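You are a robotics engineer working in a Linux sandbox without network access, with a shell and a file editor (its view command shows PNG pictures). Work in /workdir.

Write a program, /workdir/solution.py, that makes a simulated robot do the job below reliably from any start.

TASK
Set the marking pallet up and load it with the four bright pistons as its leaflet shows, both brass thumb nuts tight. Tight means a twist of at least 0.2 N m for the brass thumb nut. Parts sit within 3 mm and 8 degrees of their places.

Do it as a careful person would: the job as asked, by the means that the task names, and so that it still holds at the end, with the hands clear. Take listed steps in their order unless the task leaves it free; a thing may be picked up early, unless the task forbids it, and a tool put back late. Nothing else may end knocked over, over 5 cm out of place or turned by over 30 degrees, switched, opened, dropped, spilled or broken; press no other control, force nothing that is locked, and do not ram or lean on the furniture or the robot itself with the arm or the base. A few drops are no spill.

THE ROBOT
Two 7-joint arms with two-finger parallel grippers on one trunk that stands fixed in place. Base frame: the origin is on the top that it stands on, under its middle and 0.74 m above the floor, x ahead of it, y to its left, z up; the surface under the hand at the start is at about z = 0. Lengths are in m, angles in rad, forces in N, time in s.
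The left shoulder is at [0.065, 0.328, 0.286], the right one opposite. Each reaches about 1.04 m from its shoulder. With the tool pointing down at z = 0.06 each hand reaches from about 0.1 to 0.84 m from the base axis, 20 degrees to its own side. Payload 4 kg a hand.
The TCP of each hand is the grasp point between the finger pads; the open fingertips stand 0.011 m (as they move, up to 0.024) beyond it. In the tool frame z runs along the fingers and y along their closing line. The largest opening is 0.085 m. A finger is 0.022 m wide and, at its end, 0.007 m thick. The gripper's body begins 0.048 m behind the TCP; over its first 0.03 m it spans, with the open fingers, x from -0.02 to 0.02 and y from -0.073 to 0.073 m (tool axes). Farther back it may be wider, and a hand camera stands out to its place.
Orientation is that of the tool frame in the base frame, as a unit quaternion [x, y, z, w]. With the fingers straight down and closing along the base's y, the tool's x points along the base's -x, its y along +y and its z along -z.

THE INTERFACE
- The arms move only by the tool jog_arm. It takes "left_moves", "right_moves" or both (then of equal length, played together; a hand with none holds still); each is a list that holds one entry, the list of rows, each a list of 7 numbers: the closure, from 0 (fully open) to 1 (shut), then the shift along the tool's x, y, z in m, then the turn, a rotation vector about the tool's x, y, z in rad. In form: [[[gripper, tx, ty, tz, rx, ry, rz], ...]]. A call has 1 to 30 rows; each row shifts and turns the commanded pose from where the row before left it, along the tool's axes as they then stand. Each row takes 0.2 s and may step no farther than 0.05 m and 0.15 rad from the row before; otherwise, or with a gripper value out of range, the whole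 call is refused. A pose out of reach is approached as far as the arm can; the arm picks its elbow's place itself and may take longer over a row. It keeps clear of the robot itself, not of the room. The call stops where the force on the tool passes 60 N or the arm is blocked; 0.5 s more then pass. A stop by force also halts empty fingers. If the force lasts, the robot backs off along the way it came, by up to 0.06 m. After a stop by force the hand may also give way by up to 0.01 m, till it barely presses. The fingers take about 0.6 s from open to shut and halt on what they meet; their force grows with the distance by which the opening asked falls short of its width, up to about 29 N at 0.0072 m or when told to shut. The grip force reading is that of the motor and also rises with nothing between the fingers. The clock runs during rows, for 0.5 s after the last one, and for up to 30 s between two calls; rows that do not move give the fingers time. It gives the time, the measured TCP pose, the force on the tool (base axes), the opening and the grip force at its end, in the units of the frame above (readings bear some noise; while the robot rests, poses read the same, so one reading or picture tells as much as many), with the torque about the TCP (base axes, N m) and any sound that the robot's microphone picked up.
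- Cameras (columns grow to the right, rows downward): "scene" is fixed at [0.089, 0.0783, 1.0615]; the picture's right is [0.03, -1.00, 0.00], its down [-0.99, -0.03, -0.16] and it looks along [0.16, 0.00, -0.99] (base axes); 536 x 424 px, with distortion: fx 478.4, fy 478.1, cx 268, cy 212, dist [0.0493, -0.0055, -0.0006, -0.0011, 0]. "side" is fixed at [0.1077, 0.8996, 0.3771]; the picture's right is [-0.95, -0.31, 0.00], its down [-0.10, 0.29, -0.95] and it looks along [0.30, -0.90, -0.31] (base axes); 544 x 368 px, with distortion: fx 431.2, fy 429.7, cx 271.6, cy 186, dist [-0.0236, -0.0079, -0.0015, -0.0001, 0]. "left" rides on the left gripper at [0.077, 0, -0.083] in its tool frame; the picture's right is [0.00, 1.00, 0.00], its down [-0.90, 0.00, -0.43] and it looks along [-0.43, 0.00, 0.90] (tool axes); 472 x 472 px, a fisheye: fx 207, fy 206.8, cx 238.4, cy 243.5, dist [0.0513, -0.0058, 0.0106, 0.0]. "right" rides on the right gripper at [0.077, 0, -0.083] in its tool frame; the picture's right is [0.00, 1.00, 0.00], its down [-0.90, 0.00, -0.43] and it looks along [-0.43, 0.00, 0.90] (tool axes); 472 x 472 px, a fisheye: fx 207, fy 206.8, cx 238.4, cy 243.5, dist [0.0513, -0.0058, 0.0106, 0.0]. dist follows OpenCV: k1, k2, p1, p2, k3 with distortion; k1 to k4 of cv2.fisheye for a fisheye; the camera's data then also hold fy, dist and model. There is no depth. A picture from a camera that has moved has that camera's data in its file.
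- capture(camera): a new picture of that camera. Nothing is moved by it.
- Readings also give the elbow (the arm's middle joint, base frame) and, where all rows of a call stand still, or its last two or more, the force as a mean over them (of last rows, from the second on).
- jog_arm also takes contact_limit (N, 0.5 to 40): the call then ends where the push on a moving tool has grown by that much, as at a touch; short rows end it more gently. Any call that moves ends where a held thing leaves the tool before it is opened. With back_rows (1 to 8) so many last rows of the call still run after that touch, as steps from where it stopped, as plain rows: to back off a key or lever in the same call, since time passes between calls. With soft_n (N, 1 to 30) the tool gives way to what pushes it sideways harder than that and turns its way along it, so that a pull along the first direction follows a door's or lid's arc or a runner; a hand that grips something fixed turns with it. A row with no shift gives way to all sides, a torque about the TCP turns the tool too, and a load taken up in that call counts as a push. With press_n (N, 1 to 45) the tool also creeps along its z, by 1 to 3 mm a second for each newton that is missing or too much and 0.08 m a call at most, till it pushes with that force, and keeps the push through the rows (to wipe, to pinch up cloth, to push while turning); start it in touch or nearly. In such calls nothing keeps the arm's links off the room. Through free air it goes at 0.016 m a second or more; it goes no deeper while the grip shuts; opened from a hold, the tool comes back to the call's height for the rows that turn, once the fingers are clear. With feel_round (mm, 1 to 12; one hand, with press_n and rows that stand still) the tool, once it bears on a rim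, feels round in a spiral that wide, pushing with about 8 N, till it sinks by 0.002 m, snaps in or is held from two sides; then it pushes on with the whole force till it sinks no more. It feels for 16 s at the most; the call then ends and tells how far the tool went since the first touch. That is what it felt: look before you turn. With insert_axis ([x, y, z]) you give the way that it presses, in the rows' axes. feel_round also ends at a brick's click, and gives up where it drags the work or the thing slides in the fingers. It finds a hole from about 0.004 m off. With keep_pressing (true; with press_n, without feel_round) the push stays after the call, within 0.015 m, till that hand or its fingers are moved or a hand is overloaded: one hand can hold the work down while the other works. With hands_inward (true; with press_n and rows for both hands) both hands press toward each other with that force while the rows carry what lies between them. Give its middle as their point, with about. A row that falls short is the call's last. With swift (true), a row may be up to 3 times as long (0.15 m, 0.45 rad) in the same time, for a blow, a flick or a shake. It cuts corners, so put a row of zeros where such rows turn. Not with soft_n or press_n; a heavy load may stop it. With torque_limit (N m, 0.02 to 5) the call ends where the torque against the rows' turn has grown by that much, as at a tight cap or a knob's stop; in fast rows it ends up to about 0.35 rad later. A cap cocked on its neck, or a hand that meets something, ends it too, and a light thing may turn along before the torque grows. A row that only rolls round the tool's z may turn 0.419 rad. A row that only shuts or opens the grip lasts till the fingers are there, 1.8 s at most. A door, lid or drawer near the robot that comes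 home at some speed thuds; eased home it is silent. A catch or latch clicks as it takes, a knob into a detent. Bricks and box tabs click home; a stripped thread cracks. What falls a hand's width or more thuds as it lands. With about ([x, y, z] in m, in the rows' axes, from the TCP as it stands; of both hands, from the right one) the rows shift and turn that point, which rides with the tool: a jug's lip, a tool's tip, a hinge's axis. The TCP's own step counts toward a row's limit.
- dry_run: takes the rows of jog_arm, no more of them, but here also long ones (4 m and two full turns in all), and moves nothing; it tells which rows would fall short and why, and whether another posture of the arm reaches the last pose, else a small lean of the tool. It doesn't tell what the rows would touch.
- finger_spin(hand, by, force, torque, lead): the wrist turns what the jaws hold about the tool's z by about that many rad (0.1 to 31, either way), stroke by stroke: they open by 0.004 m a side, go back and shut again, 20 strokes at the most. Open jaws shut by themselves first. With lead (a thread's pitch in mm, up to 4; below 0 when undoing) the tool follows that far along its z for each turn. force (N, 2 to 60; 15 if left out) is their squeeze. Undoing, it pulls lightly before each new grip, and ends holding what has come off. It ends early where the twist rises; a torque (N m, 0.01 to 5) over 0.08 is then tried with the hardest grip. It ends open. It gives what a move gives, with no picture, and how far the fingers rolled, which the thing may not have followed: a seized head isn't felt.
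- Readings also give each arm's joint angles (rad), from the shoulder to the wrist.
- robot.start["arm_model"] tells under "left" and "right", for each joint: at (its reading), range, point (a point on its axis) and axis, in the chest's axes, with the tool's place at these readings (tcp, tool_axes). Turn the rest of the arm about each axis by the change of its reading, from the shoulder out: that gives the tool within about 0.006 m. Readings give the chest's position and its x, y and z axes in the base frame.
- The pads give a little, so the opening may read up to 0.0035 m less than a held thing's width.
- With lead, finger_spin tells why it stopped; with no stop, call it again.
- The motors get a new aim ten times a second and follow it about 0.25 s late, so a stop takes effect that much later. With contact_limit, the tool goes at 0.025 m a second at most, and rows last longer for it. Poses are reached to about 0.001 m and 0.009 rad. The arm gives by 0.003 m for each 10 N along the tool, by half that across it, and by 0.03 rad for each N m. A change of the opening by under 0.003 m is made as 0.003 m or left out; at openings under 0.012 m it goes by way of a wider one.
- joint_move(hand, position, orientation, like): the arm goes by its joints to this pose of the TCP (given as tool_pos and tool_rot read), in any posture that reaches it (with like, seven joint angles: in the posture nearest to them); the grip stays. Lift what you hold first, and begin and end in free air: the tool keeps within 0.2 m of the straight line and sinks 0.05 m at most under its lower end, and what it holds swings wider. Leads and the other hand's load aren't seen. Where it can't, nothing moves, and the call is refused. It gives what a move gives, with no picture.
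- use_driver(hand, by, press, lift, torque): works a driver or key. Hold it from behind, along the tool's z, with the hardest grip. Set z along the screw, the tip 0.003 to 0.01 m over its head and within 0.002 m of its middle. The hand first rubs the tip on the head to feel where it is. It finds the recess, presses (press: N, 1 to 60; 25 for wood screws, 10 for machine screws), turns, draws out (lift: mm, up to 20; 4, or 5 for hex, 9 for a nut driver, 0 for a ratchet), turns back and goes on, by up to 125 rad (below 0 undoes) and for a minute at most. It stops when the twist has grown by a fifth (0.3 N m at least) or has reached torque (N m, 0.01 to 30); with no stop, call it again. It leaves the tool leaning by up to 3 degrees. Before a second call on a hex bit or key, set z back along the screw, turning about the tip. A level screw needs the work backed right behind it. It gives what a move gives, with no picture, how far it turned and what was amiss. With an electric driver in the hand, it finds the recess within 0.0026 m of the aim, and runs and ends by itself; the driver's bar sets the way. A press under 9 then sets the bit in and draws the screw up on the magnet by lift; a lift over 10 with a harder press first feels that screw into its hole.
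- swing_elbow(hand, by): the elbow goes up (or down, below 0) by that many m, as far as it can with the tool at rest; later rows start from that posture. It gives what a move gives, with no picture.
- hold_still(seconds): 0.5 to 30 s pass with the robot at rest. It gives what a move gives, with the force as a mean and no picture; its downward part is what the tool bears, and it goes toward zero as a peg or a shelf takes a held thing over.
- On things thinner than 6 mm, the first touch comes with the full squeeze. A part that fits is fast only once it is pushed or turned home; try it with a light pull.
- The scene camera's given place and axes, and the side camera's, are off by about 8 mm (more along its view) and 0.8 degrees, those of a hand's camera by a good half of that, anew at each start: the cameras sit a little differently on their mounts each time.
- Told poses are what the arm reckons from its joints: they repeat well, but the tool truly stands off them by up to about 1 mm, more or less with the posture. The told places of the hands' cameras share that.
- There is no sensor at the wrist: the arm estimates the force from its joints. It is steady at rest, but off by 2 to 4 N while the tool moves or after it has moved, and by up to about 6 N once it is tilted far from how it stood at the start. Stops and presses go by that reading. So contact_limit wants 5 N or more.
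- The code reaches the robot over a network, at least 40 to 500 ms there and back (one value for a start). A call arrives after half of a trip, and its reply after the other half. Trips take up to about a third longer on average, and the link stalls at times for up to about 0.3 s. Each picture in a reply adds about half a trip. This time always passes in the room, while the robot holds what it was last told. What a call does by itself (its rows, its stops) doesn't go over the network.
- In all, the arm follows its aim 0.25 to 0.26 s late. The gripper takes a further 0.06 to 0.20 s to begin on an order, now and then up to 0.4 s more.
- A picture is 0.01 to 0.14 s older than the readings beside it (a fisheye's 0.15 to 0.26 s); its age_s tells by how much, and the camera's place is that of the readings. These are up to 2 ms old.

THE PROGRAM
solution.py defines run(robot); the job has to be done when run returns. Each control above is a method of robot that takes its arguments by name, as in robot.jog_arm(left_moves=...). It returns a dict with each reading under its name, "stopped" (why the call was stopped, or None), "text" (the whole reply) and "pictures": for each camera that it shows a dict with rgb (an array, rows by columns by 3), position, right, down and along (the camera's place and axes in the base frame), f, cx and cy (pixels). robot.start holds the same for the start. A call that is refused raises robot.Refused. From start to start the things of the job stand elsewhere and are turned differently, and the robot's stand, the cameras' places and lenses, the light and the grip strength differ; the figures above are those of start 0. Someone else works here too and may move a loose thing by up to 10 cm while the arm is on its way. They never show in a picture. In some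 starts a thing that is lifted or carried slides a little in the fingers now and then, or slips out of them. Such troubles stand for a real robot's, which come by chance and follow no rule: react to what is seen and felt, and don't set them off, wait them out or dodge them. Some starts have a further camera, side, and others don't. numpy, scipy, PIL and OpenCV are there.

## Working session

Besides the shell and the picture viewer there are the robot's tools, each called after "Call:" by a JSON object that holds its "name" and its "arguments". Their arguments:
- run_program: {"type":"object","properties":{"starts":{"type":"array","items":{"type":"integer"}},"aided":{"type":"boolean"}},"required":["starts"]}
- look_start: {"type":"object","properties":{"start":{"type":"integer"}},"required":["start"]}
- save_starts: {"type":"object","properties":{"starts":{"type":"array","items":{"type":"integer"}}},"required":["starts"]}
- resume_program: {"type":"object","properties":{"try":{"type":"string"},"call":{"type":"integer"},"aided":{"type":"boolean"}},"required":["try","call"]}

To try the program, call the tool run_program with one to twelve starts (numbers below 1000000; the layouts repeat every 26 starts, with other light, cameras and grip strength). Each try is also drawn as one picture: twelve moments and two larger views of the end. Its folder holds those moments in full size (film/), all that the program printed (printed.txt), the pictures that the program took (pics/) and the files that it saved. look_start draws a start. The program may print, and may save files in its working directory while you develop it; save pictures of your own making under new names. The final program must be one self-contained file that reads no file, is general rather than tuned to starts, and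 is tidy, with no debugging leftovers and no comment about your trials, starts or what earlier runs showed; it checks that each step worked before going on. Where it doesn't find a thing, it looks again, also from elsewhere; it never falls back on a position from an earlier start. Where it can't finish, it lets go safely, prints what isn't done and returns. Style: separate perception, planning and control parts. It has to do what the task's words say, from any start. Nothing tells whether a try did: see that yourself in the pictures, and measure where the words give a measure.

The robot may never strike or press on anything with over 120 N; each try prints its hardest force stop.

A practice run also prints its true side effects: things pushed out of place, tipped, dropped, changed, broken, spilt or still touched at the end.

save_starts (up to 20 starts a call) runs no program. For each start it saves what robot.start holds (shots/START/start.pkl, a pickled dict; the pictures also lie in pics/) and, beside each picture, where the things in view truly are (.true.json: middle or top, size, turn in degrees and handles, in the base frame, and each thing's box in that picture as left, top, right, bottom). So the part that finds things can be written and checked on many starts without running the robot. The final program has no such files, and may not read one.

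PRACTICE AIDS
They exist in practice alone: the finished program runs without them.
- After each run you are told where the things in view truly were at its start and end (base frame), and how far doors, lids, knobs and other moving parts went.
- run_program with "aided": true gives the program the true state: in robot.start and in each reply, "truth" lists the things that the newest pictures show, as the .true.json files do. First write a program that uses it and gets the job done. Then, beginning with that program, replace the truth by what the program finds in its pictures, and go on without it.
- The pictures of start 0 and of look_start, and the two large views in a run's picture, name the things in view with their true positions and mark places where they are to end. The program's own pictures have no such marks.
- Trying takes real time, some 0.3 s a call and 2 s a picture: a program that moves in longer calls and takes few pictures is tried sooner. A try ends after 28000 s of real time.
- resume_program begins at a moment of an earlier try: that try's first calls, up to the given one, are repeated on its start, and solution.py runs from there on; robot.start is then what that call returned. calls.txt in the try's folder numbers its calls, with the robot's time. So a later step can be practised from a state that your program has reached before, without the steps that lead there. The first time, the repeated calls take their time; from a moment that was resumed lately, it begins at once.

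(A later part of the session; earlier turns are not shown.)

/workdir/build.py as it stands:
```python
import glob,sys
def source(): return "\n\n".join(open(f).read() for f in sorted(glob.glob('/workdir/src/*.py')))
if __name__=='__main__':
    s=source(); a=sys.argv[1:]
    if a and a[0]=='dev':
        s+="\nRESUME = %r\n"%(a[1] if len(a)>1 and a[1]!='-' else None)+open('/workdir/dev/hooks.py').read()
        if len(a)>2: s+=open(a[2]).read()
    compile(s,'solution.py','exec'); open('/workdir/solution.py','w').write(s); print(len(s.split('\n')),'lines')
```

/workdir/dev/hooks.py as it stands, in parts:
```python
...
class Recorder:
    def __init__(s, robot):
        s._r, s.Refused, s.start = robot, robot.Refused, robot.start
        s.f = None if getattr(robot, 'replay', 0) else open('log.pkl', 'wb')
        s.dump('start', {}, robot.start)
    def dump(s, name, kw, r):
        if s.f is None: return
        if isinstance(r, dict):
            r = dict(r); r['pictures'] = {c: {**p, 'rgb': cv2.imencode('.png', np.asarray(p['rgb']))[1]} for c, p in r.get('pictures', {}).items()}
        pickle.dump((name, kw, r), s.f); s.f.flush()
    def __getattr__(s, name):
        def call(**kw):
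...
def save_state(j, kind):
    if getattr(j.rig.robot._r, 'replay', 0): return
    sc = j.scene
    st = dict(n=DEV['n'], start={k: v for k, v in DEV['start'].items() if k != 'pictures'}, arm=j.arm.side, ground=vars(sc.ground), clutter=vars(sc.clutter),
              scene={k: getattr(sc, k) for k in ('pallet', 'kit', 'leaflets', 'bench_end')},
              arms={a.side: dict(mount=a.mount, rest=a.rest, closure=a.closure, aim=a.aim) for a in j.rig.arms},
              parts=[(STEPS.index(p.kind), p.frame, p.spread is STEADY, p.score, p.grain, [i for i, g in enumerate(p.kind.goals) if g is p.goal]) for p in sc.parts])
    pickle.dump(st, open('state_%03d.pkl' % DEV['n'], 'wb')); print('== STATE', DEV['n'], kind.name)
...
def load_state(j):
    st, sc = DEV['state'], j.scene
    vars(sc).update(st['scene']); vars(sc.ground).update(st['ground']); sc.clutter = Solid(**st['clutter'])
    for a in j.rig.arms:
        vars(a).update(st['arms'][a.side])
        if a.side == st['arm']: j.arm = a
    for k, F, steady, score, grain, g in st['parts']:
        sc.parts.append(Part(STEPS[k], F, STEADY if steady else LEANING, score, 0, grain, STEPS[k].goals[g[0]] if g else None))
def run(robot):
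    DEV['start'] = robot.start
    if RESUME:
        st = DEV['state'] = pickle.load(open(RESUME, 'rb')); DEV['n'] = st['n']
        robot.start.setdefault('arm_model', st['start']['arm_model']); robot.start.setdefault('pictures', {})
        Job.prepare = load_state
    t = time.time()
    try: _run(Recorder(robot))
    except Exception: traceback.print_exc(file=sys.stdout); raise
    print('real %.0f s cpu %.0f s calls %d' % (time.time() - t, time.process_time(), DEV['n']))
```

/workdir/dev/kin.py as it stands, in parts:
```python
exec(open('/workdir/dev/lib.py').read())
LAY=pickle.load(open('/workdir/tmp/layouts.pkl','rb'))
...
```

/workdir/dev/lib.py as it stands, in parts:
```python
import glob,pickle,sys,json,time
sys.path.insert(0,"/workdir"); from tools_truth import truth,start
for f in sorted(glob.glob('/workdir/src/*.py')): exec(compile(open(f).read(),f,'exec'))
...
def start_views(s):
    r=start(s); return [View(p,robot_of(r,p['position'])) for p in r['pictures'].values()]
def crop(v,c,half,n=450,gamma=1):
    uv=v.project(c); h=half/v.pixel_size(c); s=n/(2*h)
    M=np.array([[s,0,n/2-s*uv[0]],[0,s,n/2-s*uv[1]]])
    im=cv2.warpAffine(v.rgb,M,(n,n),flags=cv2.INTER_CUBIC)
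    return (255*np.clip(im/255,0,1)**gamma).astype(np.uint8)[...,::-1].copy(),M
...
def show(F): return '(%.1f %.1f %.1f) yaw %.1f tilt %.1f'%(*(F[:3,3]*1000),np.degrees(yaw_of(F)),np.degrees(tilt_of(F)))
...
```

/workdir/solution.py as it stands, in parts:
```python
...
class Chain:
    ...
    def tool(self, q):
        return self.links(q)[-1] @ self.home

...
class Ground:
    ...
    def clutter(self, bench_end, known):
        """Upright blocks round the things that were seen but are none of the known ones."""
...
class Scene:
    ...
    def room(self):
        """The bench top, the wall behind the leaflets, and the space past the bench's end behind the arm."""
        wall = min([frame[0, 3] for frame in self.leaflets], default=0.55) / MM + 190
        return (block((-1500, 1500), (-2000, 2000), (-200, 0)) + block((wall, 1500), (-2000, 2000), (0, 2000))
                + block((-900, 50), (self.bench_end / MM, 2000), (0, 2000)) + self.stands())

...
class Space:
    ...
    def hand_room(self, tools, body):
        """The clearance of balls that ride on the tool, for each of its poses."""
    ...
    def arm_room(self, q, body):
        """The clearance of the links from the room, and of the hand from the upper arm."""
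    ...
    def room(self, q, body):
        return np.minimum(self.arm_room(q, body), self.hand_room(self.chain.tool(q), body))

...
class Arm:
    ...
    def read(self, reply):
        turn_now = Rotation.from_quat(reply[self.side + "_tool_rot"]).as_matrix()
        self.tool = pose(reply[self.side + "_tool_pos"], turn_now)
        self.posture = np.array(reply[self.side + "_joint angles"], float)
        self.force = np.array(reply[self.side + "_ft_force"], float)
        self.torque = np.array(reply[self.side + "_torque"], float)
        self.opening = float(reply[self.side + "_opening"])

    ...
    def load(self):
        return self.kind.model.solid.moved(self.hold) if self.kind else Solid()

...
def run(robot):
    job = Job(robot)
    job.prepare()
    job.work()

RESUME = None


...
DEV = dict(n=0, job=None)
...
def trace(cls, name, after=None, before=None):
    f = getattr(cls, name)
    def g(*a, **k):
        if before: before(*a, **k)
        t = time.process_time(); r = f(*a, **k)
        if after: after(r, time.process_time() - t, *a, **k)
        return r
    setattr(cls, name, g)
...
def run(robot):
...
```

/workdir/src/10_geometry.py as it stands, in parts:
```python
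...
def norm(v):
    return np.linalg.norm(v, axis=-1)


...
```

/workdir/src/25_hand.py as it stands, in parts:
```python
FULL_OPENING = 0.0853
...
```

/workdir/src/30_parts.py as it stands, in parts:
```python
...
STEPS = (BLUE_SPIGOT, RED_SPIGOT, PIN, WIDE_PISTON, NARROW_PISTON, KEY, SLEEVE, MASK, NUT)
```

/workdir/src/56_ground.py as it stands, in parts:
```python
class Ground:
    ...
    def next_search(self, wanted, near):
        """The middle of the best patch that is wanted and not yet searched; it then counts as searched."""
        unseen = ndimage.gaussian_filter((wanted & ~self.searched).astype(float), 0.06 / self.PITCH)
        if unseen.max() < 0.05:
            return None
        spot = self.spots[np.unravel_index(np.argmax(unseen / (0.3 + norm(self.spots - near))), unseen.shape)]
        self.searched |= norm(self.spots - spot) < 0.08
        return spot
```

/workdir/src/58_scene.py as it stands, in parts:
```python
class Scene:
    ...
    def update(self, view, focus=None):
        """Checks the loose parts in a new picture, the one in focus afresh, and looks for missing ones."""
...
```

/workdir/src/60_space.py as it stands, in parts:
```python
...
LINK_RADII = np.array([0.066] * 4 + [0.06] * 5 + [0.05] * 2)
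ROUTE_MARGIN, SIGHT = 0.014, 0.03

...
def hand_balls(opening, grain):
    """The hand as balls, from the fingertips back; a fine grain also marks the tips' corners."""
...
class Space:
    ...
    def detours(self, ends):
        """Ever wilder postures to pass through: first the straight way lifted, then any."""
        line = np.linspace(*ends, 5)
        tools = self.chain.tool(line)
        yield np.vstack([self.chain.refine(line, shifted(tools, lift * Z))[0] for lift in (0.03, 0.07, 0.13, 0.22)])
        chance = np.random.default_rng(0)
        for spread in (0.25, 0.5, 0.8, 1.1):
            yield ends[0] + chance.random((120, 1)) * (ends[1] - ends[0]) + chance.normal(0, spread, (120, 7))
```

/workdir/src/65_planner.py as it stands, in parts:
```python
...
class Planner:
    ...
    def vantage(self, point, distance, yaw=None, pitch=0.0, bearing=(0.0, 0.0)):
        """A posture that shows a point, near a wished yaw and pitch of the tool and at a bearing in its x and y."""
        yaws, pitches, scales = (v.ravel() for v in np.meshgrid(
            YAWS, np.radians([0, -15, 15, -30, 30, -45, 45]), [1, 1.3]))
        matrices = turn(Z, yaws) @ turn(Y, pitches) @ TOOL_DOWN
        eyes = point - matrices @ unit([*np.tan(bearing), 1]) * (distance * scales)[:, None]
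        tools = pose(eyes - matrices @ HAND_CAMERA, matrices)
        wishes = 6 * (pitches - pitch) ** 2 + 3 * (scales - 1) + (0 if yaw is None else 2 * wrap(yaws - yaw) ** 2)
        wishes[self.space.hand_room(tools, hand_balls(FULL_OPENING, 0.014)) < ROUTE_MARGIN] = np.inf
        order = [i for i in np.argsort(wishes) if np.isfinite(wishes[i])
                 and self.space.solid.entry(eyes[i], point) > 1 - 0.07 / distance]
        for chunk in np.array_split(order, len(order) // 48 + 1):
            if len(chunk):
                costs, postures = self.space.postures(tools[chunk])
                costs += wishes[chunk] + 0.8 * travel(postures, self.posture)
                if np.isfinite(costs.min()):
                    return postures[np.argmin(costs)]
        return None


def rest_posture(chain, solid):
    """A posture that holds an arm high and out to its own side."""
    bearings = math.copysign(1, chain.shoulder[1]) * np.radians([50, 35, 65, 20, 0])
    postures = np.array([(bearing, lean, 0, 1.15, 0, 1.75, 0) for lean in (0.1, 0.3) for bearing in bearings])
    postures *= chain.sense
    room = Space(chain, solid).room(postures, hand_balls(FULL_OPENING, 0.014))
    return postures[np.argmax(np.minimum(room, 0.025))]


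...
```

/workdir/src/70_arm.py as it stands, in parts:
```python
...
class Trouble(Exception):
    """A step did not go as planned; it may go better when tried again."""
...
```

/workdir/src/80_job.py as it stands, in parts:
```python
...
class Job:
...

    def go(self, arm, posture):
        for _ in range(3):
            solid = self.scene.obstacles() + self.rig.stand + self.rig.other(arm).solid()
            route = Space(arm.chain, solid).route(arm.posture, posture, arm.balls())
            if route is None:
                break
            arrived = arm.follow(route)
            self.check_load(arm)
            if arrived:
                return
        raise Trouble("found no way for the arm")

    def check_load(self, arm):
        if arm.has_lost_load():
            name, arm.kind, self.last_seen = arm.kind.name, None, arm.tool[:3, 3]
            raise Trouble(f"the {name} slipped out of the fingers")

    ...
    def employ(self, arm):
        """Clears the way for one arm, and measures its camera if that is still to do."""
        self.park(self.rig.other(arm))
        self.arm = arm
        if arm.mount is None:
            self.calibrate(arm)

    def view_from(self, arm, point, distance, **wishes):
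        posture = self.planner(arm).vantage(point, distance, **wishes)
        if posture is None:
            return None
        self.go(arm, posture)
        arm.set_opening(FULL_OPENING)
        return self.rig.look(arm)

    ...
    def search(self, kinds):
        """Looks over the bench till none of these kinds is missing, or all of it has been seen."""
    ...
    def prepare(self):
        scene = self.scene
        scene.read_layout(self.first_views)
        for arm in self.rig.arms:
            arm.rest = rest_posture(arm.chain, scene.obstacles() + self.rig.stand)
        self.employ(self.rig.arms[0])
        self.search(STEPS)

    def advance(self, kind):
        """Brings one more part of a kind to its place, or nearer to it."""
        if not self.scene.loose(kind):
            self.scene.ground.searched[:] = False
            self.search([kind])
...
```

Call:
{"name": "run_program", "arguments": {"starts": [17]}}

```text
start 17: the program crashed; ended at 62 s after 21 calls; force stops 0; side effects: none; picture: runs/009_start17/film.png
truly, at the start (base frame, m): marking pallet middle [0.352, 0.058, 0.045], turned -88.0 degrees; blue spigot middle [0.256, 0.426, 0.016], turned 111.0 degrees; index pin middle [0.179, 0.119, 0.016], turned 155.0 degrees; wide bright piston middle [0.292, -0.191, 0.023], turned -122.0 degrees; red spigot middle [0.255, 0.249, 0.031], turned 0.0 degrees; index pin middle [0.424, 0.428, 0.016], turned -127.0 degrees; narrow bright piston middle [0.168, -0.009, 0.02], turned -28.0 degrees; red spigot middle [0.113, 0.117, 0.018], turned -16.0 degrees; index pin middle [0.162, 0.198, 0.016], turned 119.0 degrees; narrow bright piston middle [0.191, -0.27, 0.02], turned -58.0 degrees; blue spigot middle [0.325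, 0.251, 0.027], turned 0.0 degrees; index pin middle [0.493, -0.031, 0.016], turned 171.0 degrees; wide bright piston middle [0.071, -0.099, 0.023], turned 90.0 degrees; spacer sleeve middle [0.438, 0.37, 0.046], turned -90.0 degrees; spacer sleeve middle [0.438, 0.322, 0.046], turned -90.0 degrees; mask plate middle [0.426, -0.19, 0.013], turned -93.0 degrees
truly, at the end (base frame, m): marking pallet middle [0.352, 0.058, 0.045], turned -88.0 degrees; blue spigot middle [0.256, 0.426, 0.016], turned 111.0 degrees; index pin middle [0.179, 0.119, 0.016], turned 155.0 degrees; wide bright piston middle [0.292, -0.191, 0.023], turned -122.0 degrees; red spigot middle [0.255, 0.249, 0.031], turned 0.0 degrees; index pin middle [0.424, 0.428, 0.016], turned -127.0 degrees; narrow bright piston middle [0.168, -0.009, 0.02], turned -28.0 degrees; red spigot middle [0.113, 0.117, 0.018], turned -16.0 degrees; index pin middle [0.162, 0.198, 0.016], turned 119.0 degrees; narrow bright piston middle [0.191, -0.27, 0.02], turned -58.0 degrees; blue spigot middle [0.325, 0.251, 0.027], turned 0.0 degrees; index pin middle [0.493, -0.031, 0.016], turned 171.0 degrees; wide bright piston middle [0.071, -0.099, 0.023], turned 90.0 degrees; spacer sleeve middle [0.438, 0.37, 0.046], turned -90.0 degrees; spacer sleeve middle [0.438, 0.322, 0.046], turned -90.0 degrees; mask plate middle [0.426, -0.19, 0.013], turned -93.0 degrees
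lt 0.0 sc 0.91 gr 2.18 S
     + wide piston (291.5 -190.8 -0.0) yaw 64.0 tilt 0.0 sc 0.89 gr 1.99 S
     + key (460.4 242.7 20.0) yaw 87.2 tilt 0.0 sc 0.74 gr 1.97 S
     + spacer sleeve (439.8 326.9 20.0) yaw 0.0 tilt 0.0 sc 0.93 gr 2.11 S
     + narrow piston (190.8 -270.1 0.0) yaw -55.9 tilt 0.0 sc 0.85 gr 1.96 S
     + blue spigot (243.2 427.1 6.0) yaw 103.9 tilt 26.9 sc 0.65 gr 2.14 L
     + thumb nut (486.6 369.2 20.0) yaw 0.2 tilt 0.0 sc 0.80 gr 1.83 S
== mount (-2.7 0.4 1.2) yaw -0.0 tilt 0.2 pallet (352.2 57.7 18.0) yaw -87.7 tilt 0.0
  #18 l joint  [461.8 -30.1 190.6] e F[-0.8  1.5  0. ] op 85.1 t 57 
  #19 l joint  [ 431.1 -223.4  186.2] e F[0.4 1.  0.4] op 85.1 t 61 
  #20 l jog_a  [ 431.4 -223.2  186.7] e[-0.1  0.1 -0.3] F[0.6 1.  0.5] op 85.1 t 62 
  #21 capture
Traceback (most recent call last):
  File "solution.py", line 2194, in run
    try: _run(Recorder(robot))
         ~~~~^^^^^^^^^^^^^^^^^
  File "solution.py", line 2100, in run
    job.prepare()
    ~~~~~~~~~~~^^
  File "solution.py", line 2145, in g
    t = time.process_time(); r = f(*a, **k)
                                 ~^^^^^^^^^
  File "solution.py", line 2067, in prepare
    self.search(STEPS)
    ~~~~~~~~~~~^^^^^^^
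  File "solution.py", line 1911, in search
    view = self.view_from(self.arm, spot, 0.27)
  File "solution.py", line 1875, in view_from
    self.go(arm, posture)
    ~~~~~~~^^^^^^^^^^^^^^
  File "solution.py", line 1853, in go
    raise Trouble("found no way for the arm")
<run_path>.Trouble: found no way for the arm
Traceback (most recent call last):
  File "solution.py", line 2194, in run
    try: _run(Recorder(robot))
         ~~~~^^^^^^^^^^^^^^^^^
  File "solution.py", line 2100, in run
    job.prepare()
    ~~~~~~~~~~~^^
  File "solution.py", line 2145, in g
    t = time.process_time(); r = f(*a, **k)
                                 ~^^^^^^^^^
  File "solution.py", line 2067, in prepare
    self.search(STEPS)
    ~~~~~~~~~~~^^^^^^^
  File "solution.py", line 1911, in search
    view = self.view_from(self.arm, spot, 0.27)
  File "solution.py", line 1875, in view_from
    self.go(arm, posture)
    ~~~~~~~^^^^^^^^^^^^^^
  File "solution.py", line 1853, in go
    raise Trouble("found no way for the arm")
<run_path>.Trouble: found no way for the arm
```

```bash
cd /workdir && wc -l src/*.py | tail -8 && head -45 runs/009_start17/printed.txt | cut -c1-200
cat > dev/replay.py <<'E'
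"""exec this, then: job=replay('runs/009_start17', upto=N, src=False). Uses the run's own solution.py unless src=True."""
import sys,pickle,glob,os,time,io,contextlib
sys.path.insert(0,'/workdir')
import numpy as np, cv2
class End(BaseException): pass
def load_log(d):
    out=[]; f=open(d+'/log.pkl','rb')
    while True:
        try: n,k,r=pickle.load(f)
        except Exception: return out
        out.append((n,k,r))
def decode(r):
    r=dict(r); r['pictures']={c:{**p,'rgb':cv2.imdecode(p['rgb'],cv2.IMREAD_UNCHANGED)} for c,p in r.get('pictures',{}).items()}; return r
class Fake:
    replay=1
    class Refused(Exception): pass
    def __init__(s,d,upto): s.log=load_log(d); s.start=decode(s.log[0][2]); s.i=0; s.upto=upto
    def __getattr__(s,name):
        def call(**kw):
            s.i+=1
            if s.i>=len(s.log) or DEV['n']>s.upto: raise End
            n,k,r=s.log[s.i]
            if n!=name: print('DIVERGED at',DEV['n'],n,name); raise End
            if isinstance(r,str): raise s.Refused(r)
            return decode(r)
        return call
def load_code(d,src=False):
    text=open(d+'/solution.py').read()
    if src:
        import build; text=build.source()+text[text.index('\nRESUME ='):]
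    exec(compile(text,'sol','exec'),globals())
    lib=open('/workdir/dev/lib.py').read()
    exec(lib[lib.index('def crop('):],globals())
def play(d,upto=10**6,quiet=True):
    with contextlib.redirect_stdout(io.StringIO() if quiet else sys.stdout):
        try: run(Fake(d,upto))
        except End: pass
        except Trouble as e: print('TROUBLE',e,file=sys.stderr)
    return DEV['job']
E
cat > tmp/r.py <<'E'
exec(open('dev/replay.py').read())
d='runs/009_start17'; load_code(d)
def bef(sp,a,b,body): DEV['route']=(sp,a,b,body)
trace(Space,'route',None,bef)
j=play(d); sp,a,b,body=DEV['route']; print(a,b,sp.room(np.array([a,b]),body),sp.arm_room(np.array([a,b]),body),show(sp.chain.tool(b)))
print(len(j.scene.clutter)); 
for c,h in zip(j.scene.clutter.centre,j.scene.clutter.half): print(c,h*2)
q=np.linspace(a,b,20); print(sp.arm_room(q,body),sp.hand_room(sp.chain.tool(q),body))
E
python3 tmp/r.py 2>&1 | tail -40
```

```text
  125 src/55_detect.py
   53 src/56_ground.py
  214 src/58_scene.py
  125 src/60_space.py
  216 src/65_planner.py
  120 src/70_arm.py
  282 src/80_job.py
 2069 total
  #1 r joint  [ 484.2 -353.9  394.4] e F[-0.7  0.6  0.3] op 85.1 t 6 
  #2 r joint  [ 307.9 -623.   497.3] e F[0.7 1.4 0.1] op 85.1 t 10 
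  #3 l joint  [384.7 -17.6 294.8] e F[-0.7  1.8 -0.6] op 85.1 t 13 
  #4 l jog_a  [384.8 -18.  294.6] e[-0.4 -0.1 -0.4] F[-0.6  1.9 -0.5] op 85.1 t 14 
  #5 capture
  #6 l joint  [235.9  -1.8 166.8] e F[ 0.3 -0.1  1.2] op 85.1 t 16 
  #7 l jog_a  [236.1  -1.7 166.7] e[-0.2 -0.3 -0.1] F[ 0.3 -0.1  1.2] op 85.1 t 17 
  #8 capture
  #9 l joint  [310.5  58.2 121.5] e F[-2.  -0.2  0.3] op 85.1 t 23 
  #10 l jog_a  [310.4  58.2 121.5] e[-0.  -0.3  0.7] F[-1.9 -0.2  0.3] op 85.1 t 24 
  #11 capture
  #12 l joint  [383.2 -15.5 206.5] e F[-1.   1.1 -0.2] op 85.1 t 31 
  #13 l jog_a  [383.1 -15.5 206.6] e[-0.6 -0.1 -0.2] F[-1.   1.1 -0.2] op 85.1 t 32 
  #14 capture
  #15 l joint  [366.6 168.4 166.6] e F[-0.4  0.3  0.3] op 85.1 t 47 
  #16 l jog_a  [366.6 168.4 166.5] e[ 0.1  0.  -0.3] F[-0.4  0.2  0.3] op 85.1 t 48 
  #17 capture
     + blue spigot (325.3 261.9 20.0) yaw -0.2 tilt 0.0 sc 0.82 gr 2.00 S
     + red spigot (255.2 262.9 20.0) yaw 0.6 tilt 0.0 sc 0.81 gr 2.04 S
     + red spigot (116.8 132.9 10.7) yaw -15.0 tilt 12.3 sc 0.80 gr 2.09 L
     + index pin (162.1 197.7 14.0) yaw -0.0 tilt 0.0 sc 0.89 gr 2.06 S
     + index pin (178.4 118.7 14.0) yaw 0.0 tilt 0.0 sc 0.82 gr 1.92 S
     + thumb nut (485.8 313.5 20.0) yaw -0.1 tilt 0.0 sc 0.84 gr 2.22 S
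     + index pin (492.8 -31.0 14.0) yaw 0.3 tilt 0.0 sc 0.78 gr 1.89 S
     + mask plate (425.8 -189.9 0.0) yaw 86.4 tilt 0.0 sc 0.92 gr 2.13 S
     + narrow piston (168.4 -9.4 -0.0) yaw -32.0 tilt 0.0 sc 0.86 gr 1.86 S
     + wide piston (71.1 -98.9 -0.0) yaw -87.9 tilt 0.0 sc 0.91 gr 2.18 S
     + wide piston (291.5 -190.8 -0.0) yaw 64.0 tilt 0.0 sc 0.89 gr 1.99 S
     + key (460.4 242.7 20.0) yaw 87.2 tilt 0.0 sc 0.74 gr 1.97 S
     + spacer sleeve (439.8 326.9 20.0) yaw 0.0 tilt 0.0 sc 0.93 gr 2.11 S
     + narrow piston (190.8 -270.1 0.0) yaw -55.9 tilt 0.0 sc 0.85 gr 1.96 S
     + blue spigot (243.2 427.1 6.0) yaw 103.9 tilt 26.9 sc 0.65 gr 2.14 L
     + thumb nut (486.6 369.2 20.0) yaw 0.2 tilt 0.0 sc 0.80 gr 1.83 S
== mount (-2.7 0.4 1.2) yaw -0.0 tilt 0.2 pallet (352.2 57.7 18.0) yaw -87.7 tilt 0.0
  #18 l joint  [461.8 -30.1 190.6] e F[-0.8  1.5  0. ] op 85.1 t 57 
  #19 l joint  [ 431.1 -223.4  186.2] e F[0.4 1.  0.4] op 85.1 t 61 
  #20 l jog_a  [ 431.4 -223.2  186.7] e[-0.1  0.1 -0.3] F[0.6 1.  0.5] op 85.1 t 62 
  #21 capture
Traceback (most recent call last):
  File "solution.py", line 2194, in run
    try: _run(Recorder(robot))
         ~~~~^^^^^^^^^^^^^^^^^
  File "solution.py", line 2100, in run
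    job.prepare()
    ~~~~~~~~~~~^^
Traceback (most recent call last):
  File "/workdir/tmp/r.py", line 5, in <module>
    j=play(d); sp,a,b,body=DEV['route']; print(a,b,sp.room(np.array([a,b]),body),sp.arm_room(np.array([a,b]),body),show(sp.chain.tool(b)))
  File "<string>", line 36, in play
  File "<string>", line 17, in __init__
  File "<string>", line 7, in load_log
FileNotFoundError: [Errno 2] No such file or directory: 'runs/009_start17/log.pkl'
```

```bash
cd /workdir && ls -la runs/009_start17 runs/009_start17/pics | head -40; ls *.pkl 2>/dev/null; wc -l src/*.py; ls -la src
```

```text
runs/009_start17:
total 1212
drwxr-xr-x 4 agent agent    4096 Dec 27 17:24 .
drwxr-xr-x 9 agent agent    4096 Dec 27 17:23 ..
-rw-r--r-- 1 agent agent     395 Jan  1  1970 calls.txt
drwxr-xr-x 2 agent agent    4096 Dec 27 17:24 film
-rw-r--r-- 1 agent agent 1102008 Jan  1  1970 film.png
drwxr-xr-x 2 agent agent    4096 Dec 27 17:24 pics
-rw-r--r-- 1 agent agent    4176 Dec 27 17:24 printed.txt
-rw-r--r-- 1 agent agent  106082 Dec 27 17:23 solution.py

runs/009_start17/pics:
total 3112
drwxr-xr-x 2 agent agent   4096 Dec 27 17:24 .
drwxr-xr-x 4 agent agent   4096 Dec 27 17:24 ..
-rw-r--r-- 1 agent agent    269 Jan  1  1970 000_left.json
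-rw-r--r-- 1 agent agent 292409 Jan  1  1970 000_left.png
-rw-r--r-- 1 agent agent    270 Jan  1  1970 000_right.json
-rw-r--r-- 1 agent agent 360438 Jan  1  1970 000_right.png
-rw-r--r-- 1 agent agent    279 Jan  1  1970 000_scene.json
-rw-r--r-- 1 agent agent 328093 Jan  1  1970 000_scene.png
-rw-r--r-- 1 agent agent    278 Jan  1  1970 000_side.json
-rw-r--r-- 1 agent agent 278495 Jan  1  1970 000_side.png
-rw-r--r-- 1 agent agent    266 Jan  1  1970 007_left.json
-rw-r--r-- 1 agent agent 327410 Jan  1  1970 007_left.png
-rw-r--r-- 1 agent agent    273 Jan  1  1970 010_left.json
-rw-r--r-- 1 agent agent 301906 Jan  1  1970 010_left.png
-rw-r--r-- 1 agent agent    272 Jan  1  1970 014_left.json
-rw-r--r-- 1 agent agent 301756 Jan  1  1970 014_left.png
-rw-r--r-- 1 agent agent    271 Jan  1  1970 018_left.json
-rw-r--r-- 1 agent agent 315762 Jan  1  1970 018_left.png
-rw-r--r-- 1 agent agent    272 Jan  1  1970 022_left.json
-rw-r--r-- 1 agent agent 311033 Jan  1  1970 022_left.png
-rw-r--r-- 1 agent agent    273 Jan  1  1970 027_left.json
-rw-r--r-- 1 agent agent 306151 Jan  1  1970 027_left.png
   16 src/00_head.py
  101 src/10_geometry.py
  149 src/15_solid.py
   95 src/20_chain.py
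   47 src/25_hand.py
  135 src/30_parts.py
  131 src/40_camera.py
  129 src/45_fit.py
   14 src/47_calibrate.py
  117 src/50_layout.py
  125 src/55_detect.py
   53 src/56_ground.py
  214 src/58_scene.py
  125 src/60_space.py
  216 src/65_planner.py
  120 src/70_arm.py
  282 src/80_job.py
 2069 total
total 136
drwxr-xr-x 2 agent agent  4096 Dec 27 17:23 .
drwxr-xr-x 9 agent agent  4096 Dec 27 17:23 ..
-rw-r--r-- 1 agent agent   493 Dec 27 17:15 00_head.py
-rw-r--r-- 1 agent agent  3111 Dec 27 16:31 10_geometry.py
-rw-r--r-- 1 agent agent  7326 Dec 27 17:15 15_solid.py
-rw-r--r-- 1 agent agent  4624 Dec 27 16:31 20_chain.py
-rw-r--r-- 1 agent agent  2447 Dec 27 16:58 25_hand.py
-rw-r--r-- 1 agent agent  6880 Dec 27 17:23 30_parts.py
-rw-r--r-- 1 agent agent  6273 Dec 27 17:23 40_camera.py
-rw-r--r-- 1 agent agent  6297 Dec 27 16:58 45_fit.py
-rw-r--r-- 1 agent agent   993 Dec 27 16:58 47_calibrate.py
-rw-r--r-- 1 agent agent  5766 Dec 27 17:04 50_layout.py
-rw-r--r-- 1 agent agent  6315 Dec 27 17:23 55_detect.py
-rw-r--r-- 1 agent agent  2934 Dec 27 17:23 56_ground.py
-rw-r--r-- 1 agent agent 11935 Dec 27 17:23 58_scene.py
-rw-r--r-- 1 agent agent  6359 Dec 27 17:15 60_space.py
-rw-r--r-- 1 agent agent 10848 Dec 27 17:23 65_planner.py
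-rw-r--r-- 1 agent agent  5294 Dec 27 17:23 70_arm.py
-rw-r--r-- 1 agent agent 11865 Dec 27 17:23 80_job.py
```

```bash
cd /workdir && python3 - <<'E'
p='dev/hooks.py'; s=open(p).read()
s=s.replace("        s.f = None if getattr(robot, 'replay', 0) else open('log.pkl', 'wb')\n","        s.f = not getattr(robot, 'replay', 0)\n")
s=s.replace("        if s.f is None: return\n","        if not s.f: return\n")
s=s.replace("{**p, 'rgb': cv2.imencode('.png', np.asarray(p['rgb']))[1]}","{**p, 'rgb': int(np.asarray(p['rgb']).sum())}")
s=s.replace("        pickle.dump((name, kw, r), s.f); s.f.flush()\n","        with open('log_%02d.pkl' % (DEV['n'] // 150), 'ab') as f: pickle.dump((name, kw, r), f)\n")
s=s.replace("except Exception: traceback.print_exc(file=sys.stdout); raise","except Exception: print('CRASH'); traceback.print_exc(file=sys.stdout)")
s=s.replace("ground=vars(sc.ground)","ground={k: getattr(sc.ground, k).astype(bool) for k in ('bare', 'filled', 'searched')}")
s=s.replace("vars(sc.ground).update(st['ground']);","vars(sc.ground).update(st['ground']); sc.ground.filled = sc.ground.filled.astype(int);")
open(p,'w').write(s)
p='dev/replay.py'; s=open(p).read()
old=s[s.index('def load_log'):s.index('class Fake')]
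s=s.replace(old,'''PICS={}
def load_log(d):
    out=[]
    for g in sorted(glob.glob(d+'/log_*.pkl')):
        f=open(g,'rb')
        while True:
            try: out.append(pickle.load(f))
            except Exception: break
    for g in glob.glob(d+'/pics/*.png'): PICS[int(cv2.imread(g).sum())]=g
    return out
def decode(r):
    r=dict(r); r['pictures']={c:{**p,'rgb':cv2.imread(PICS[p['rgb']])[...,::-1].copy()} for c,p in r.get('pictures',{}).items()}; return r
''')
open(p,'w').write(s)
E
python3 build.py dev
```

```text
2197 lines
```

Call:
{"name": "run_program", "arguments": {"starts": [17]}}

```text
start 17: the program ran to its end; ended at 63 s after 21 calls; force stops 0; side effects: none; picture: runs/010_start17/film.png
truly, at the start (base frame, m): marking pallet middle [0.352, 0.058, 0.045], turned -88.0 degrees; blue spigot middle [0.256, 0.426, 0.016], turned 111.0 degrees; index pin middle [0.179, 0.119, 0.016], turned 155.0 degrees; wide bright piston middle [0.292, -0.191, 0.023], turned -122.0 degrees; red spigot middle [0.255, 0.249, 0.031], turned 0.0 degrees; index pin middle [0.424, 0.428, 0.016], turned -127.0 degrees; narrow bright piston middle [0.168, -0.009, 0.02], turned -28.0 degrees; red spigot middle [0.113, 0.117, 0.018], turned -16.0 degrees; index pin middle [0.162, 0.198, 0.016], turned 119.0 degrees; narrow bright piston middle [0.191, -0.27, 0.02], turned -58.0 degrees; blue spigot middle [0.325, 0.251, 0.027], turned 0.0 degrees; index pin middle [0.493, -0.031, 0.016], turned 171.0 degrees; wide bright piston middle [0.071, -0.099, 0.023], turned 90.0 degrees; spacer sleeve middle [0.438, 0.37, 0.046], turned -90.0 degrees; spacer sleeve middle [0.438, 0.322, 0.046], turned -90.0 degrees; mask plate middle [0.426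, -0.19, 0.013], turned -93.0 degrees
truly, at the end (base frame, m): marking pallet middle [0.352, 0.058, 0.045], turned -88.0 degrees; blue spigot middle [0.256, 0.426, 0.016], turned 111.0 degrees; index pin middle [0.179, 0.119, 0.016], turned 155.0 degrees; wide bright piston middle [0.292, -0.191, 0.023], turned -122.0 degrees; red spigot middle [0.255, 0.249, 0.031], turned 0.0 degrees; index pin middle [0.424, 0.428, 0.016], turned -127.0 degrees; narrow bright piston middle [0.168, -0.009, 0.02], turned -28.0 degrees; red spigot middle [0.113, 0.117, 0.018], turned -16.0 degrees; index pin middle [0.162, 0.198, 0.016], turned 119.0 degrees; narrow bright piston middle [0.191, -0.27, 0.02], turned -58.0 degrees; blue spigot middle [0.325, 0.251, 0.027], turned 0.0 degrees; index pin middle [0.493, -0.031, 0.016], turned 171.0 degrees; wide bright piston middle [0.071, -0.099, 0.023], turned 90.0 degrees; spacer sleeve middle [0.438, 0.37, 0.046], turned -90.0 degrees; spacer sleeve middle [0.438, 0.322, 0.046], turned -90.0 degrees; mask plate middle [0.426, -0.19, 0.013], turned -93.0 degrees
.1 -0.1  0.3] F[-1.1  1.3 -0.4] op 85.1 t 32 
  #14 capture
  #15 l joint  [366.6 168.1 166.7] e F[-0.9  0.9  0.2] op 85.1 t 47 
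  #16 l jog_a  [366.6 168.1 166.7] e[ 0.1 -0.3 -0.1] F[-0.8  0.9  0.2] op 85.1 t 48 
  #17 capture
     + blue spigot (325.6 262.0 20.0) yaw -0.2 tilt 0.0 sc 0.83 gr 2.00 S
     + red spigot (255.7 262.5 21.7) yaw 0.3 tilt 4.1 sc 0.82 gr 1.97 L
     + red spigot (117.6 133.1 11.2) yaw -15.5 tilt 12.1 sc 0.81 gr 2.09 L
     + index pin (162.4 197.9 14.0) yaw 0.0 tilt 0.0 sc 0.86 gr 2.06 S
     + index pin (179.1 118.9 14.0) yaw -0.1 tilt 0.0 sc 0.84 gr 1.92 S
     + thumb nut (486.4 313.3 20.0) yaw -0.0 tilt 0.0 sc 0.82 gr 2.23 S
     + index pin (492.9 -31.5 14.0) yaw 0.2 tilt 0.0 sc 0.74 gr 1.89 S
     + mask plate (425.6 -190.0 -0.0) yaw 86.3 tilt 0.0 sc 0.92 gr 2.14 S
     + narrow piston (168.4 -9.1 -0.0) yaw -28.0 tilt 0.0 sc 0.87 gr 1.86 S
     + wide piston (71.1 -98.7 -0.0) yaw -87.8 tilt 0.0 sc 0.91 gr 2.19 S
     + wide piston (291.4 -190.6 -0.0) yaw 62.2 tilt 0.0 sc 0.88 gr 1.99 S
     + key (460.6 243.0 20.0) yaw 87.1 tilt 0.0 sc 0.74 gr 1.97 S
     + spacer sleeve (439.8 325.5 20.0) yaw 0.0 tilt 0.0 sc 0.92 gr 2.10 S
     + narrow piston (190.6 -269.8 0.0) yaw -56.0 tilt 0.0 sc 0.86 gr 1.97 S
     + blue spigot (245.4 421.8 7.9) yaw 103.9 tilt 29.9 sc 0.68 gr 2.15 L
     + thumb nut (505.0 392.7 -0.0) yaw -0.0 tilt 0.0 sc 0.79 gr 2.00 S
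== mount (-2.6 0.4 1.2) yaw 0.0 tilt 0.2 pallet (352.3 57.7 18.0) yaw -87.8 tilt 0.0
  #18 l joint  [461.  -30.5 191.1] e F[0.1 0.7 0.6] op 85.1 t 59 
  #19 l joint  [ 431.4 -223.7  186.4] e F[0.3 1.7 0.6] op 85.1 t 62 
  #20 l jog_a  [ 431.6 -223.5  187. ] e[ 0.1 -0.2  0. ] F[0.4 1.2 0.8] op 85.1 t 63 
  #21 capture
CRASH
Traceback (most recent call last):
  File "solution.py", line 2194, in run
    try: _run(Recorder(robot))
         ~~~~^^^^^^^^^^^^^^^^^
  File "solution.py", line 2100, in run
    job.prepare()
    ~~~~~~~~~~~^^
  File "solution.py", line 2145, in g
    t = time.process_time(); r = f(*a, **k)
                                 ~^^^^^^^^^
  File "solution.py", line 2067, in prepare
    self.search(STEPS)
    ~~~~~~~~~~~^^^^^^^
  File "solution.py", line 1911, in search
    view = self.view_from(self.arm, spot, 0.27)
  File "solution.py", line 1875, in view_from
    self.go(arm, posture)
    ~~~~~~~^^^^^^^^^^^^^^
  File "solution.py", line 1853, in go
    raise Trouble("found no way for the arm")
<run_path>.Trouble: found no way for the arm
real 36 s cpu 11 s calls 21
```

```bash
cd /workdir && ls runs/010_start17; sed -i 's/009_start17/010_start17/' tmp/r.py; python3 tmp/r.py 2>&1 | tail -40
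```

```text
calls.txt
film
film.png
pics
printed.txt
solution.py
Traceback (most recent call last):
  File "/workdir/tmp/r.py", line 5, in <module>
    j=play(d); sp,a,b,body=DEV['route']; print(a,b,sp.room(np.array([a,b]),body),sp.arm_room(np.array([a,b]),body),show(sp.chain.tool(b)))
  File "<string>", line 40, in play
  File "<string>", line 21, in __init__
IndexError: list index out of range
```

```bash
cd /workdir && sed -i "s/not getattr(robot, 'replay', 0)/type(robot).__name__ != 'Fake'/; s/if getattr(j.rig.robot._r, 'replay', 0): return/if not j.rig.robot.f: return/" dev/hooks.py && python3 build.py dev
```

```text
2197 lines
```

Call:
{"name": "run_program", "arguments": {"starts": [17]}}

```text
start 17: the program ran to its end; ended at 62 s after 21 calls; force stops 0; side effects: none; picture: runs/011_start17/film.png
truly, at the start (base frame, m): marking pallet middle [0.352, 0.058, 0.045], turned -88.0 degrees; blue spigot middle [0.256, 0.426, 0.016], turned 111.0 degrees; index pin middle [0.179, 0.119, 0.016], turned 155.0 degrees; wide bright piston middle [0.292, -0.191, 0.023], turned -122.0 degrees; red spigot middle [0.255, 0.249, 0.031], turned 0.0 degrees; index pin middle [0.424, 0.428, 0.016], turned -127.0 degrees; narrow bright piston middle [0.168, -0.009, 0.02], turned -28.0 degrees; red spigot middle [0.113, 0.117, 0.018], turned -16.0 degrees; index pin middle [0.162, 0.198, 0.016], turned 119.0 degrees; narrow bright piston middle [0.191, -0.27, 0.02], turned -58.0 degrees; blue spigot middle [0.325, 0.251, 0.027], turned 0.0 degrees; index pin middle [0.493, -0.031, 0.016], turned 171.0 degrees; wide bright piston middle [0.071, -0.099, 0.023], turned 90.0 degrees; spacer sleeve middle [0.438, 0.37, 0.046], turned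 -90.0 degrees; spacer sleeve middle [0.438, 0.322, 0.046], turned -90.0 degrees; mask plate middle [0.426, -0.19, 0.013], turned -93.0 degrees
truly, at the end (base frame, m): marking pallet middle [0.352, 0.058, 0.045], turned -88.0 degrees; blue spigot middle [0.256, 0.426, 0.016], turned 111.0 degrees; index pin middle [0.179, 0.119, 0.016], turned 155.0 degrees; wide bright piston middle [0.292, -0.191, 0.023], turned -122.0 degrees; red spigot middle [0.255, 0.249, 0.031], turned 0.0 degrees; index pin middle [0.424, 0.428, 0.016], turned -127.0 degrees; narrow bright piston middle [0.168, -0.009, 0.02], turned -28.0 degrees; red spigot middle [0.113, 0.117, 0.018], turned -16.0 degrees; index pin middle [0.162, 0.198, 0.016], turned 119.0 degrees; narrow bright piston middle [0.191, -0.27, 0.02], turned -58.0 degrees; blue spigot middle [0.325, 0.251, 0.027], turned 0.0 degrees; index pin middle [0.493, -0.031, 0.016], turned 171.0 degrees; wide bright piston middle [0.071, -0.099, 0.023], turned 90.0 degrees; spacer sleeve middle [0.438, 0.37, 0.046], turned -90.0 degrees; spacer sleeve middle [0.438, 0.322, 0.046], turned -90.0 degrees; mask plate middle [0.426, -0.19, 0.013], turned -93.0 degrees
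 e[ 0.1 -0.2 -0.4] F[-0.9  1.3  0.3] op 85.1 t 32 
  #14 capture
  #15 l joint  [366.8 168.6 167. ] e F[0.1 0.2 0.3] op 85.1 t 47 
  #16 l jog_a  [366.9 168.5 167.1] e[0.4 0.1 0.3] F[0.  0.2 0.3] op 85.1 t 48 
  #17 capture
     + blue spigot (325.1 261.8 20.0) yaw -0.1 tilt 0.0 sc 0.82 gr 2.00 S
     + red spigot (254.9 262.9 20.0) yaw 0.9 tilt 0.0 sc 0.82 gr 2.04 S
     + red spigot (117.6 132.6 12.1) yaw -15.1 tilt 12.3 sc 0.80 gr 2.09 L
     + index pin (161.9 197.8 14.0) yaw 0.1 tilt 0.0 sc 0.86 gr 2.06 S
     + index pin (179.0 118.5 14.0) yaw -0.1 tilt 0.0 sc 0.83 gr 1.92 S
     + thumb nut (485.5 313.3 20.0) yaw -0.0 tilt 0.0 sc 0.84 gr 2.22 S
     + index pin (492.8 -31.1 14.0) yaw 0.6 tilt 0.0 sc 0.75 gr 1.89 S
     + mask plate (425.7 -189.9 0.0) yaw 86.4 tilt 0.0 sc 0.92 gr 2.13 S
     + narrow piston (168.3 -9.4 -0.0) yaw -30.1 tilt 0.0 sc 0.87 gr 1.86 S
     + wide piston (71.1 -99.0 -0.0) yaw -87.9 tilt 0.0 sc 0.91 gr 2.18 S
     + wide piston (291.4 -190.9 -0.0) yaw 63.7 tilt 0.0 sc 0.88 gr 1.99 S
     + key (460.0 243.1 20.0) yaw 87.0 tilt 0.0 sc 0.75 gr 1.97 S
     + spacer sleeve (439.3 325.7 20.0) yaw -0.0 tilt 0.0 sc 0.92 gr 2.10 S
     + narrow piston (190.9 -270.0 0.0) yaw -56.0 tilt 0.0 sc 0.86 gr 1.96 S
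     + blue spigot (242.9 428.0 5.7) yaw 104.3 tilt 27.0 sc 0.69 gr 2.14 L
     + thumb nut (485.9 369.4 20.0) yaw -0.0 tilt 0.0 sc 0.81 gr 1.82 S
== mount (-2.7 0.7 1.2) yaw -0.0 tilt 0.1 pallet (352.2 57.7 18.0) yaw -87.7 tilt 0.0
  #18 l joint  [461.2 -28.9 190. ] e F[-1.1  1.8  0.2] op 85.1 t 58 
  #19 l joint  [ 431.4 -223.7  186.3] e F[0.2 0.9 0.6] op 85.1 t 61 
  #20 l jog_a  [ 431.7 -223.5  186.8] e[ 0.2 -0.2 -0.2] F[0.2 0.8 0.7] op 85.1 t 62 
  #21 capture
CRASH
Traceback (most recent call last):
  File "solution.py", line 2194, in run
    try: _run(Recorder(robot))
         ~~~~^^^^^^^^^^^^^^^^^
  File "solution.py", line 2100, in run
    job.prepare()
    ~~~~~~~~~~~^^
  File "solution.py", line 2145, in g
    t = time.process_time(); r = f(*a, **k)
                                 ~^^^^^^^^^
  File "solution.py", line 2067, in prepare
    self.search(STEPS)
    ~~~~~~~~~~~^^^^^^^
  File "solution.py", line 1911, in search
    view = self.view_from(self.arm, spot, 0.27)
  File "solution.py", line 1875, in view_from
    self.go(arm, posture)
    ~~~~~~~^^^^^^^^^^^^^^
  File "solution.py", line 1853, in go
    raise Trouble("found no way for the arm")
<run_path>.Trouble: found no way for the arm
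real 32 s cpu 10 s calls 21
```

```bash
cd /workdir && ls runs/011_start17; sed -i 's/010_start17/011_start17/' tmp/r.py; python3 tmp/r.py 2>&1 | tail -40
```

```text
calls.txt
film
film.png
log_00.pkl
pics
printed.txt
solution.py
[ 0.976  0.997  0.     0.634 -0.003  1.513  0.073] [ 1.802  0.736  0.     1.162 -0.     1.243 -2.588] [0.03  0.022] [0.056 0.053] (-74.4 -234.4 187.0) yaw 90.0 tilt 180.0
23
[ 0.23  -0.49   0.009] [0.01  0.01  0.029]
[ 0.23  -0.475  0.009] [0.01  0.02  0.029]
[ 0.22  -0.41   0.009] [0.03  0.01  0.029]
[ 0.215 -0.395  0.009] [0.04  0.02  0.029]
[ 0.255 -0.495  0.009] [0.04  0.02  0.029]
[ 0.255 -0.465  0.02 ] [0.04 0.04 0.05]
[ 0.24  -0.41   0.009] [0.01  0.01  0.029]
[ 0.255 -0.385  0.033] [0.04  0.04  0.075]
[ 0.26  -0.355  0.033] [0.03  0.02  0.075]
[ 0.28  -0.49   0.009] [0.01  0.01  0.029]
[ 0.285 -0.465  0.033] [0.02  0.04  0.075]
[ 0.285 -0.38   0.048] [0.02  0.03  0.105]
[ 0.285 -0.355  0.048] [0.02  0.02  0.105]
[ 0.375 -0.415  0.02 ] [0.04 0.02 0.05]
[ 0.38 -0.4   0.02] [0.03 0.01 0.05]
[ 0.43  -0.45   0.009] [0.01  0.01  0.029]
[ 0.415 -0.425  0.02 ] [0.04 0.04 0.05]
[ 0.415 -0.39   0.033] [0.04  0.03  0.075]
[ 0.44  -0.45   0.009] [0.01  0.01  0.029]
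[ 0.445 -0.43   0.02 ] [0.02 0.03 0.05]
[ 0.44  -0.385  0.009] [0.01  0.02  0.029]
[ 0.735 -0.29   0.009] [0.02  0.01  0.029]
[ 0.735 -0.27   0.02 ] [0.02 0.03 0.05]
[ 0.056  0.056  0.055  0.055  0.055  0.055  0.054  0.054  0.036  0.01  -0.014 -0.035 -0.05  -0.054 -0.048 -0.032 -0.011  0.013  0.038  0.053] [ 0.03   0.03   0.03   0.03   0.03   0.03   0.03   0.03   0.03   0.03   0.009 -0.015 -0.037 -0.052 -0.06  -0.058 -0.042 -0.024 -0.002  0.022]
```

```bash
cd /workdir && python3 - <<'E'
p='src/60_space.py'; s=open(p).read()
s=s.replace('''        chance = np.random.default_rng(0)
''','''        yield np.vstack([line + share * (RAISED - line) * [0, 1, 1, 1, 1, 1, 0] for share in (0.4, 0.7, 1)])
        chance = np.random.default_rng(0)
''').replace('''ROUTE_MARGIN, SIGHT''','''RAISED = np.array([0, 0.1, 0, 1.15, 0, 1.75, 0])
ROUTE_MARGIN, SIGHT''').replace("first the straight way lifted, then any","the straight way lifted, then drawn in, then any")
open(p,'w').write(s)
p='src/65_planner.py'; s=open(p).read()
s=s.replace('''    postures = np.array([(bearing, lean, 0, 1.15, 0, 1.75, 0) for lean in (0.1, 0.3) for bearing in bearings])
    postures *= chain.sense
''','''    postures = (RAISED + [(bearing, lean, 0, 0, 0, 0, 0) for lean in (0, 0.2) for bearing in bearings]) * chain.sense
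''')
s=s.replace('''        wishes[self.space.hand_room(tools, hand_balls(FULL_OPENING, 0.014)) < ROUTE_MARGIN] = np.inf
''','''        wishes += 20 * np.maximum(0, self.space.chain.shoulder[0] + 0.08 - tools[:, 0, 3])
        wishes[self.space.hand_room(tools, hand_balls(FULL_OPENING, 0.014)) < ROUTE_MARGIN] = np.inf
''')
open(p,'w').write(s)
p='src/56_ground.py'; s=open(p).read()
s=s.replace('''        spot = self.spots[np.unravel_index(np.argmax(unseen / (0.3 + norm(self.spots - near))), unseen.shape)]
''','''        worth = unseen * np.exp(-norm(self.spots - near) / 0.15) * (unseen >= 0.05)
        spot = self.spots[np.unravel_index(np.argmax(worth), worth.shape)]
''')
open(p,'w').write(s)
p='src/80_job.py'; s=open(p).read()
s=s.replace('''        if posture is None:
            return None
        self.go(arm, posture)
        arm.set_opening''','''        if posture is None or not self.reach(arm, posture):
            return None
        arm.set_opening''')
s=s.replace('''    def go(self, arm, posture):
        for _ in range(3):''','''    def reach(self, arm, posture):
        """Takes an arm to a posture by a free route; tells whether it got there."""
        for _ in range(3):''').replace('''            if arrived:
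                return
        raise Trouble("found no way for the arm")
''','''            if arrived:
                return True
        return False

    def go(self, arm, posture):
        if not self.reach(arm, posture):
            raise Trouble("found no way for the arm")
''')
s=s.replace('''        self.employ(self.rig.arms[0])
        self.search(STEPS)''','''        self.employ(self.rig.arms[0])
        self.last_seen = scene.kit[:3, 3]
        for along in (0.1, -0.06):
            view = self.view_from(self.arm, scene.kit[:3, 3] + along * X, 0.26)
            if view:
                scene.update(view)
        self.search(STEPS)''')
open(p,'w').write(s)
E
python3 build.py dev
```

```text
2209 lines
```

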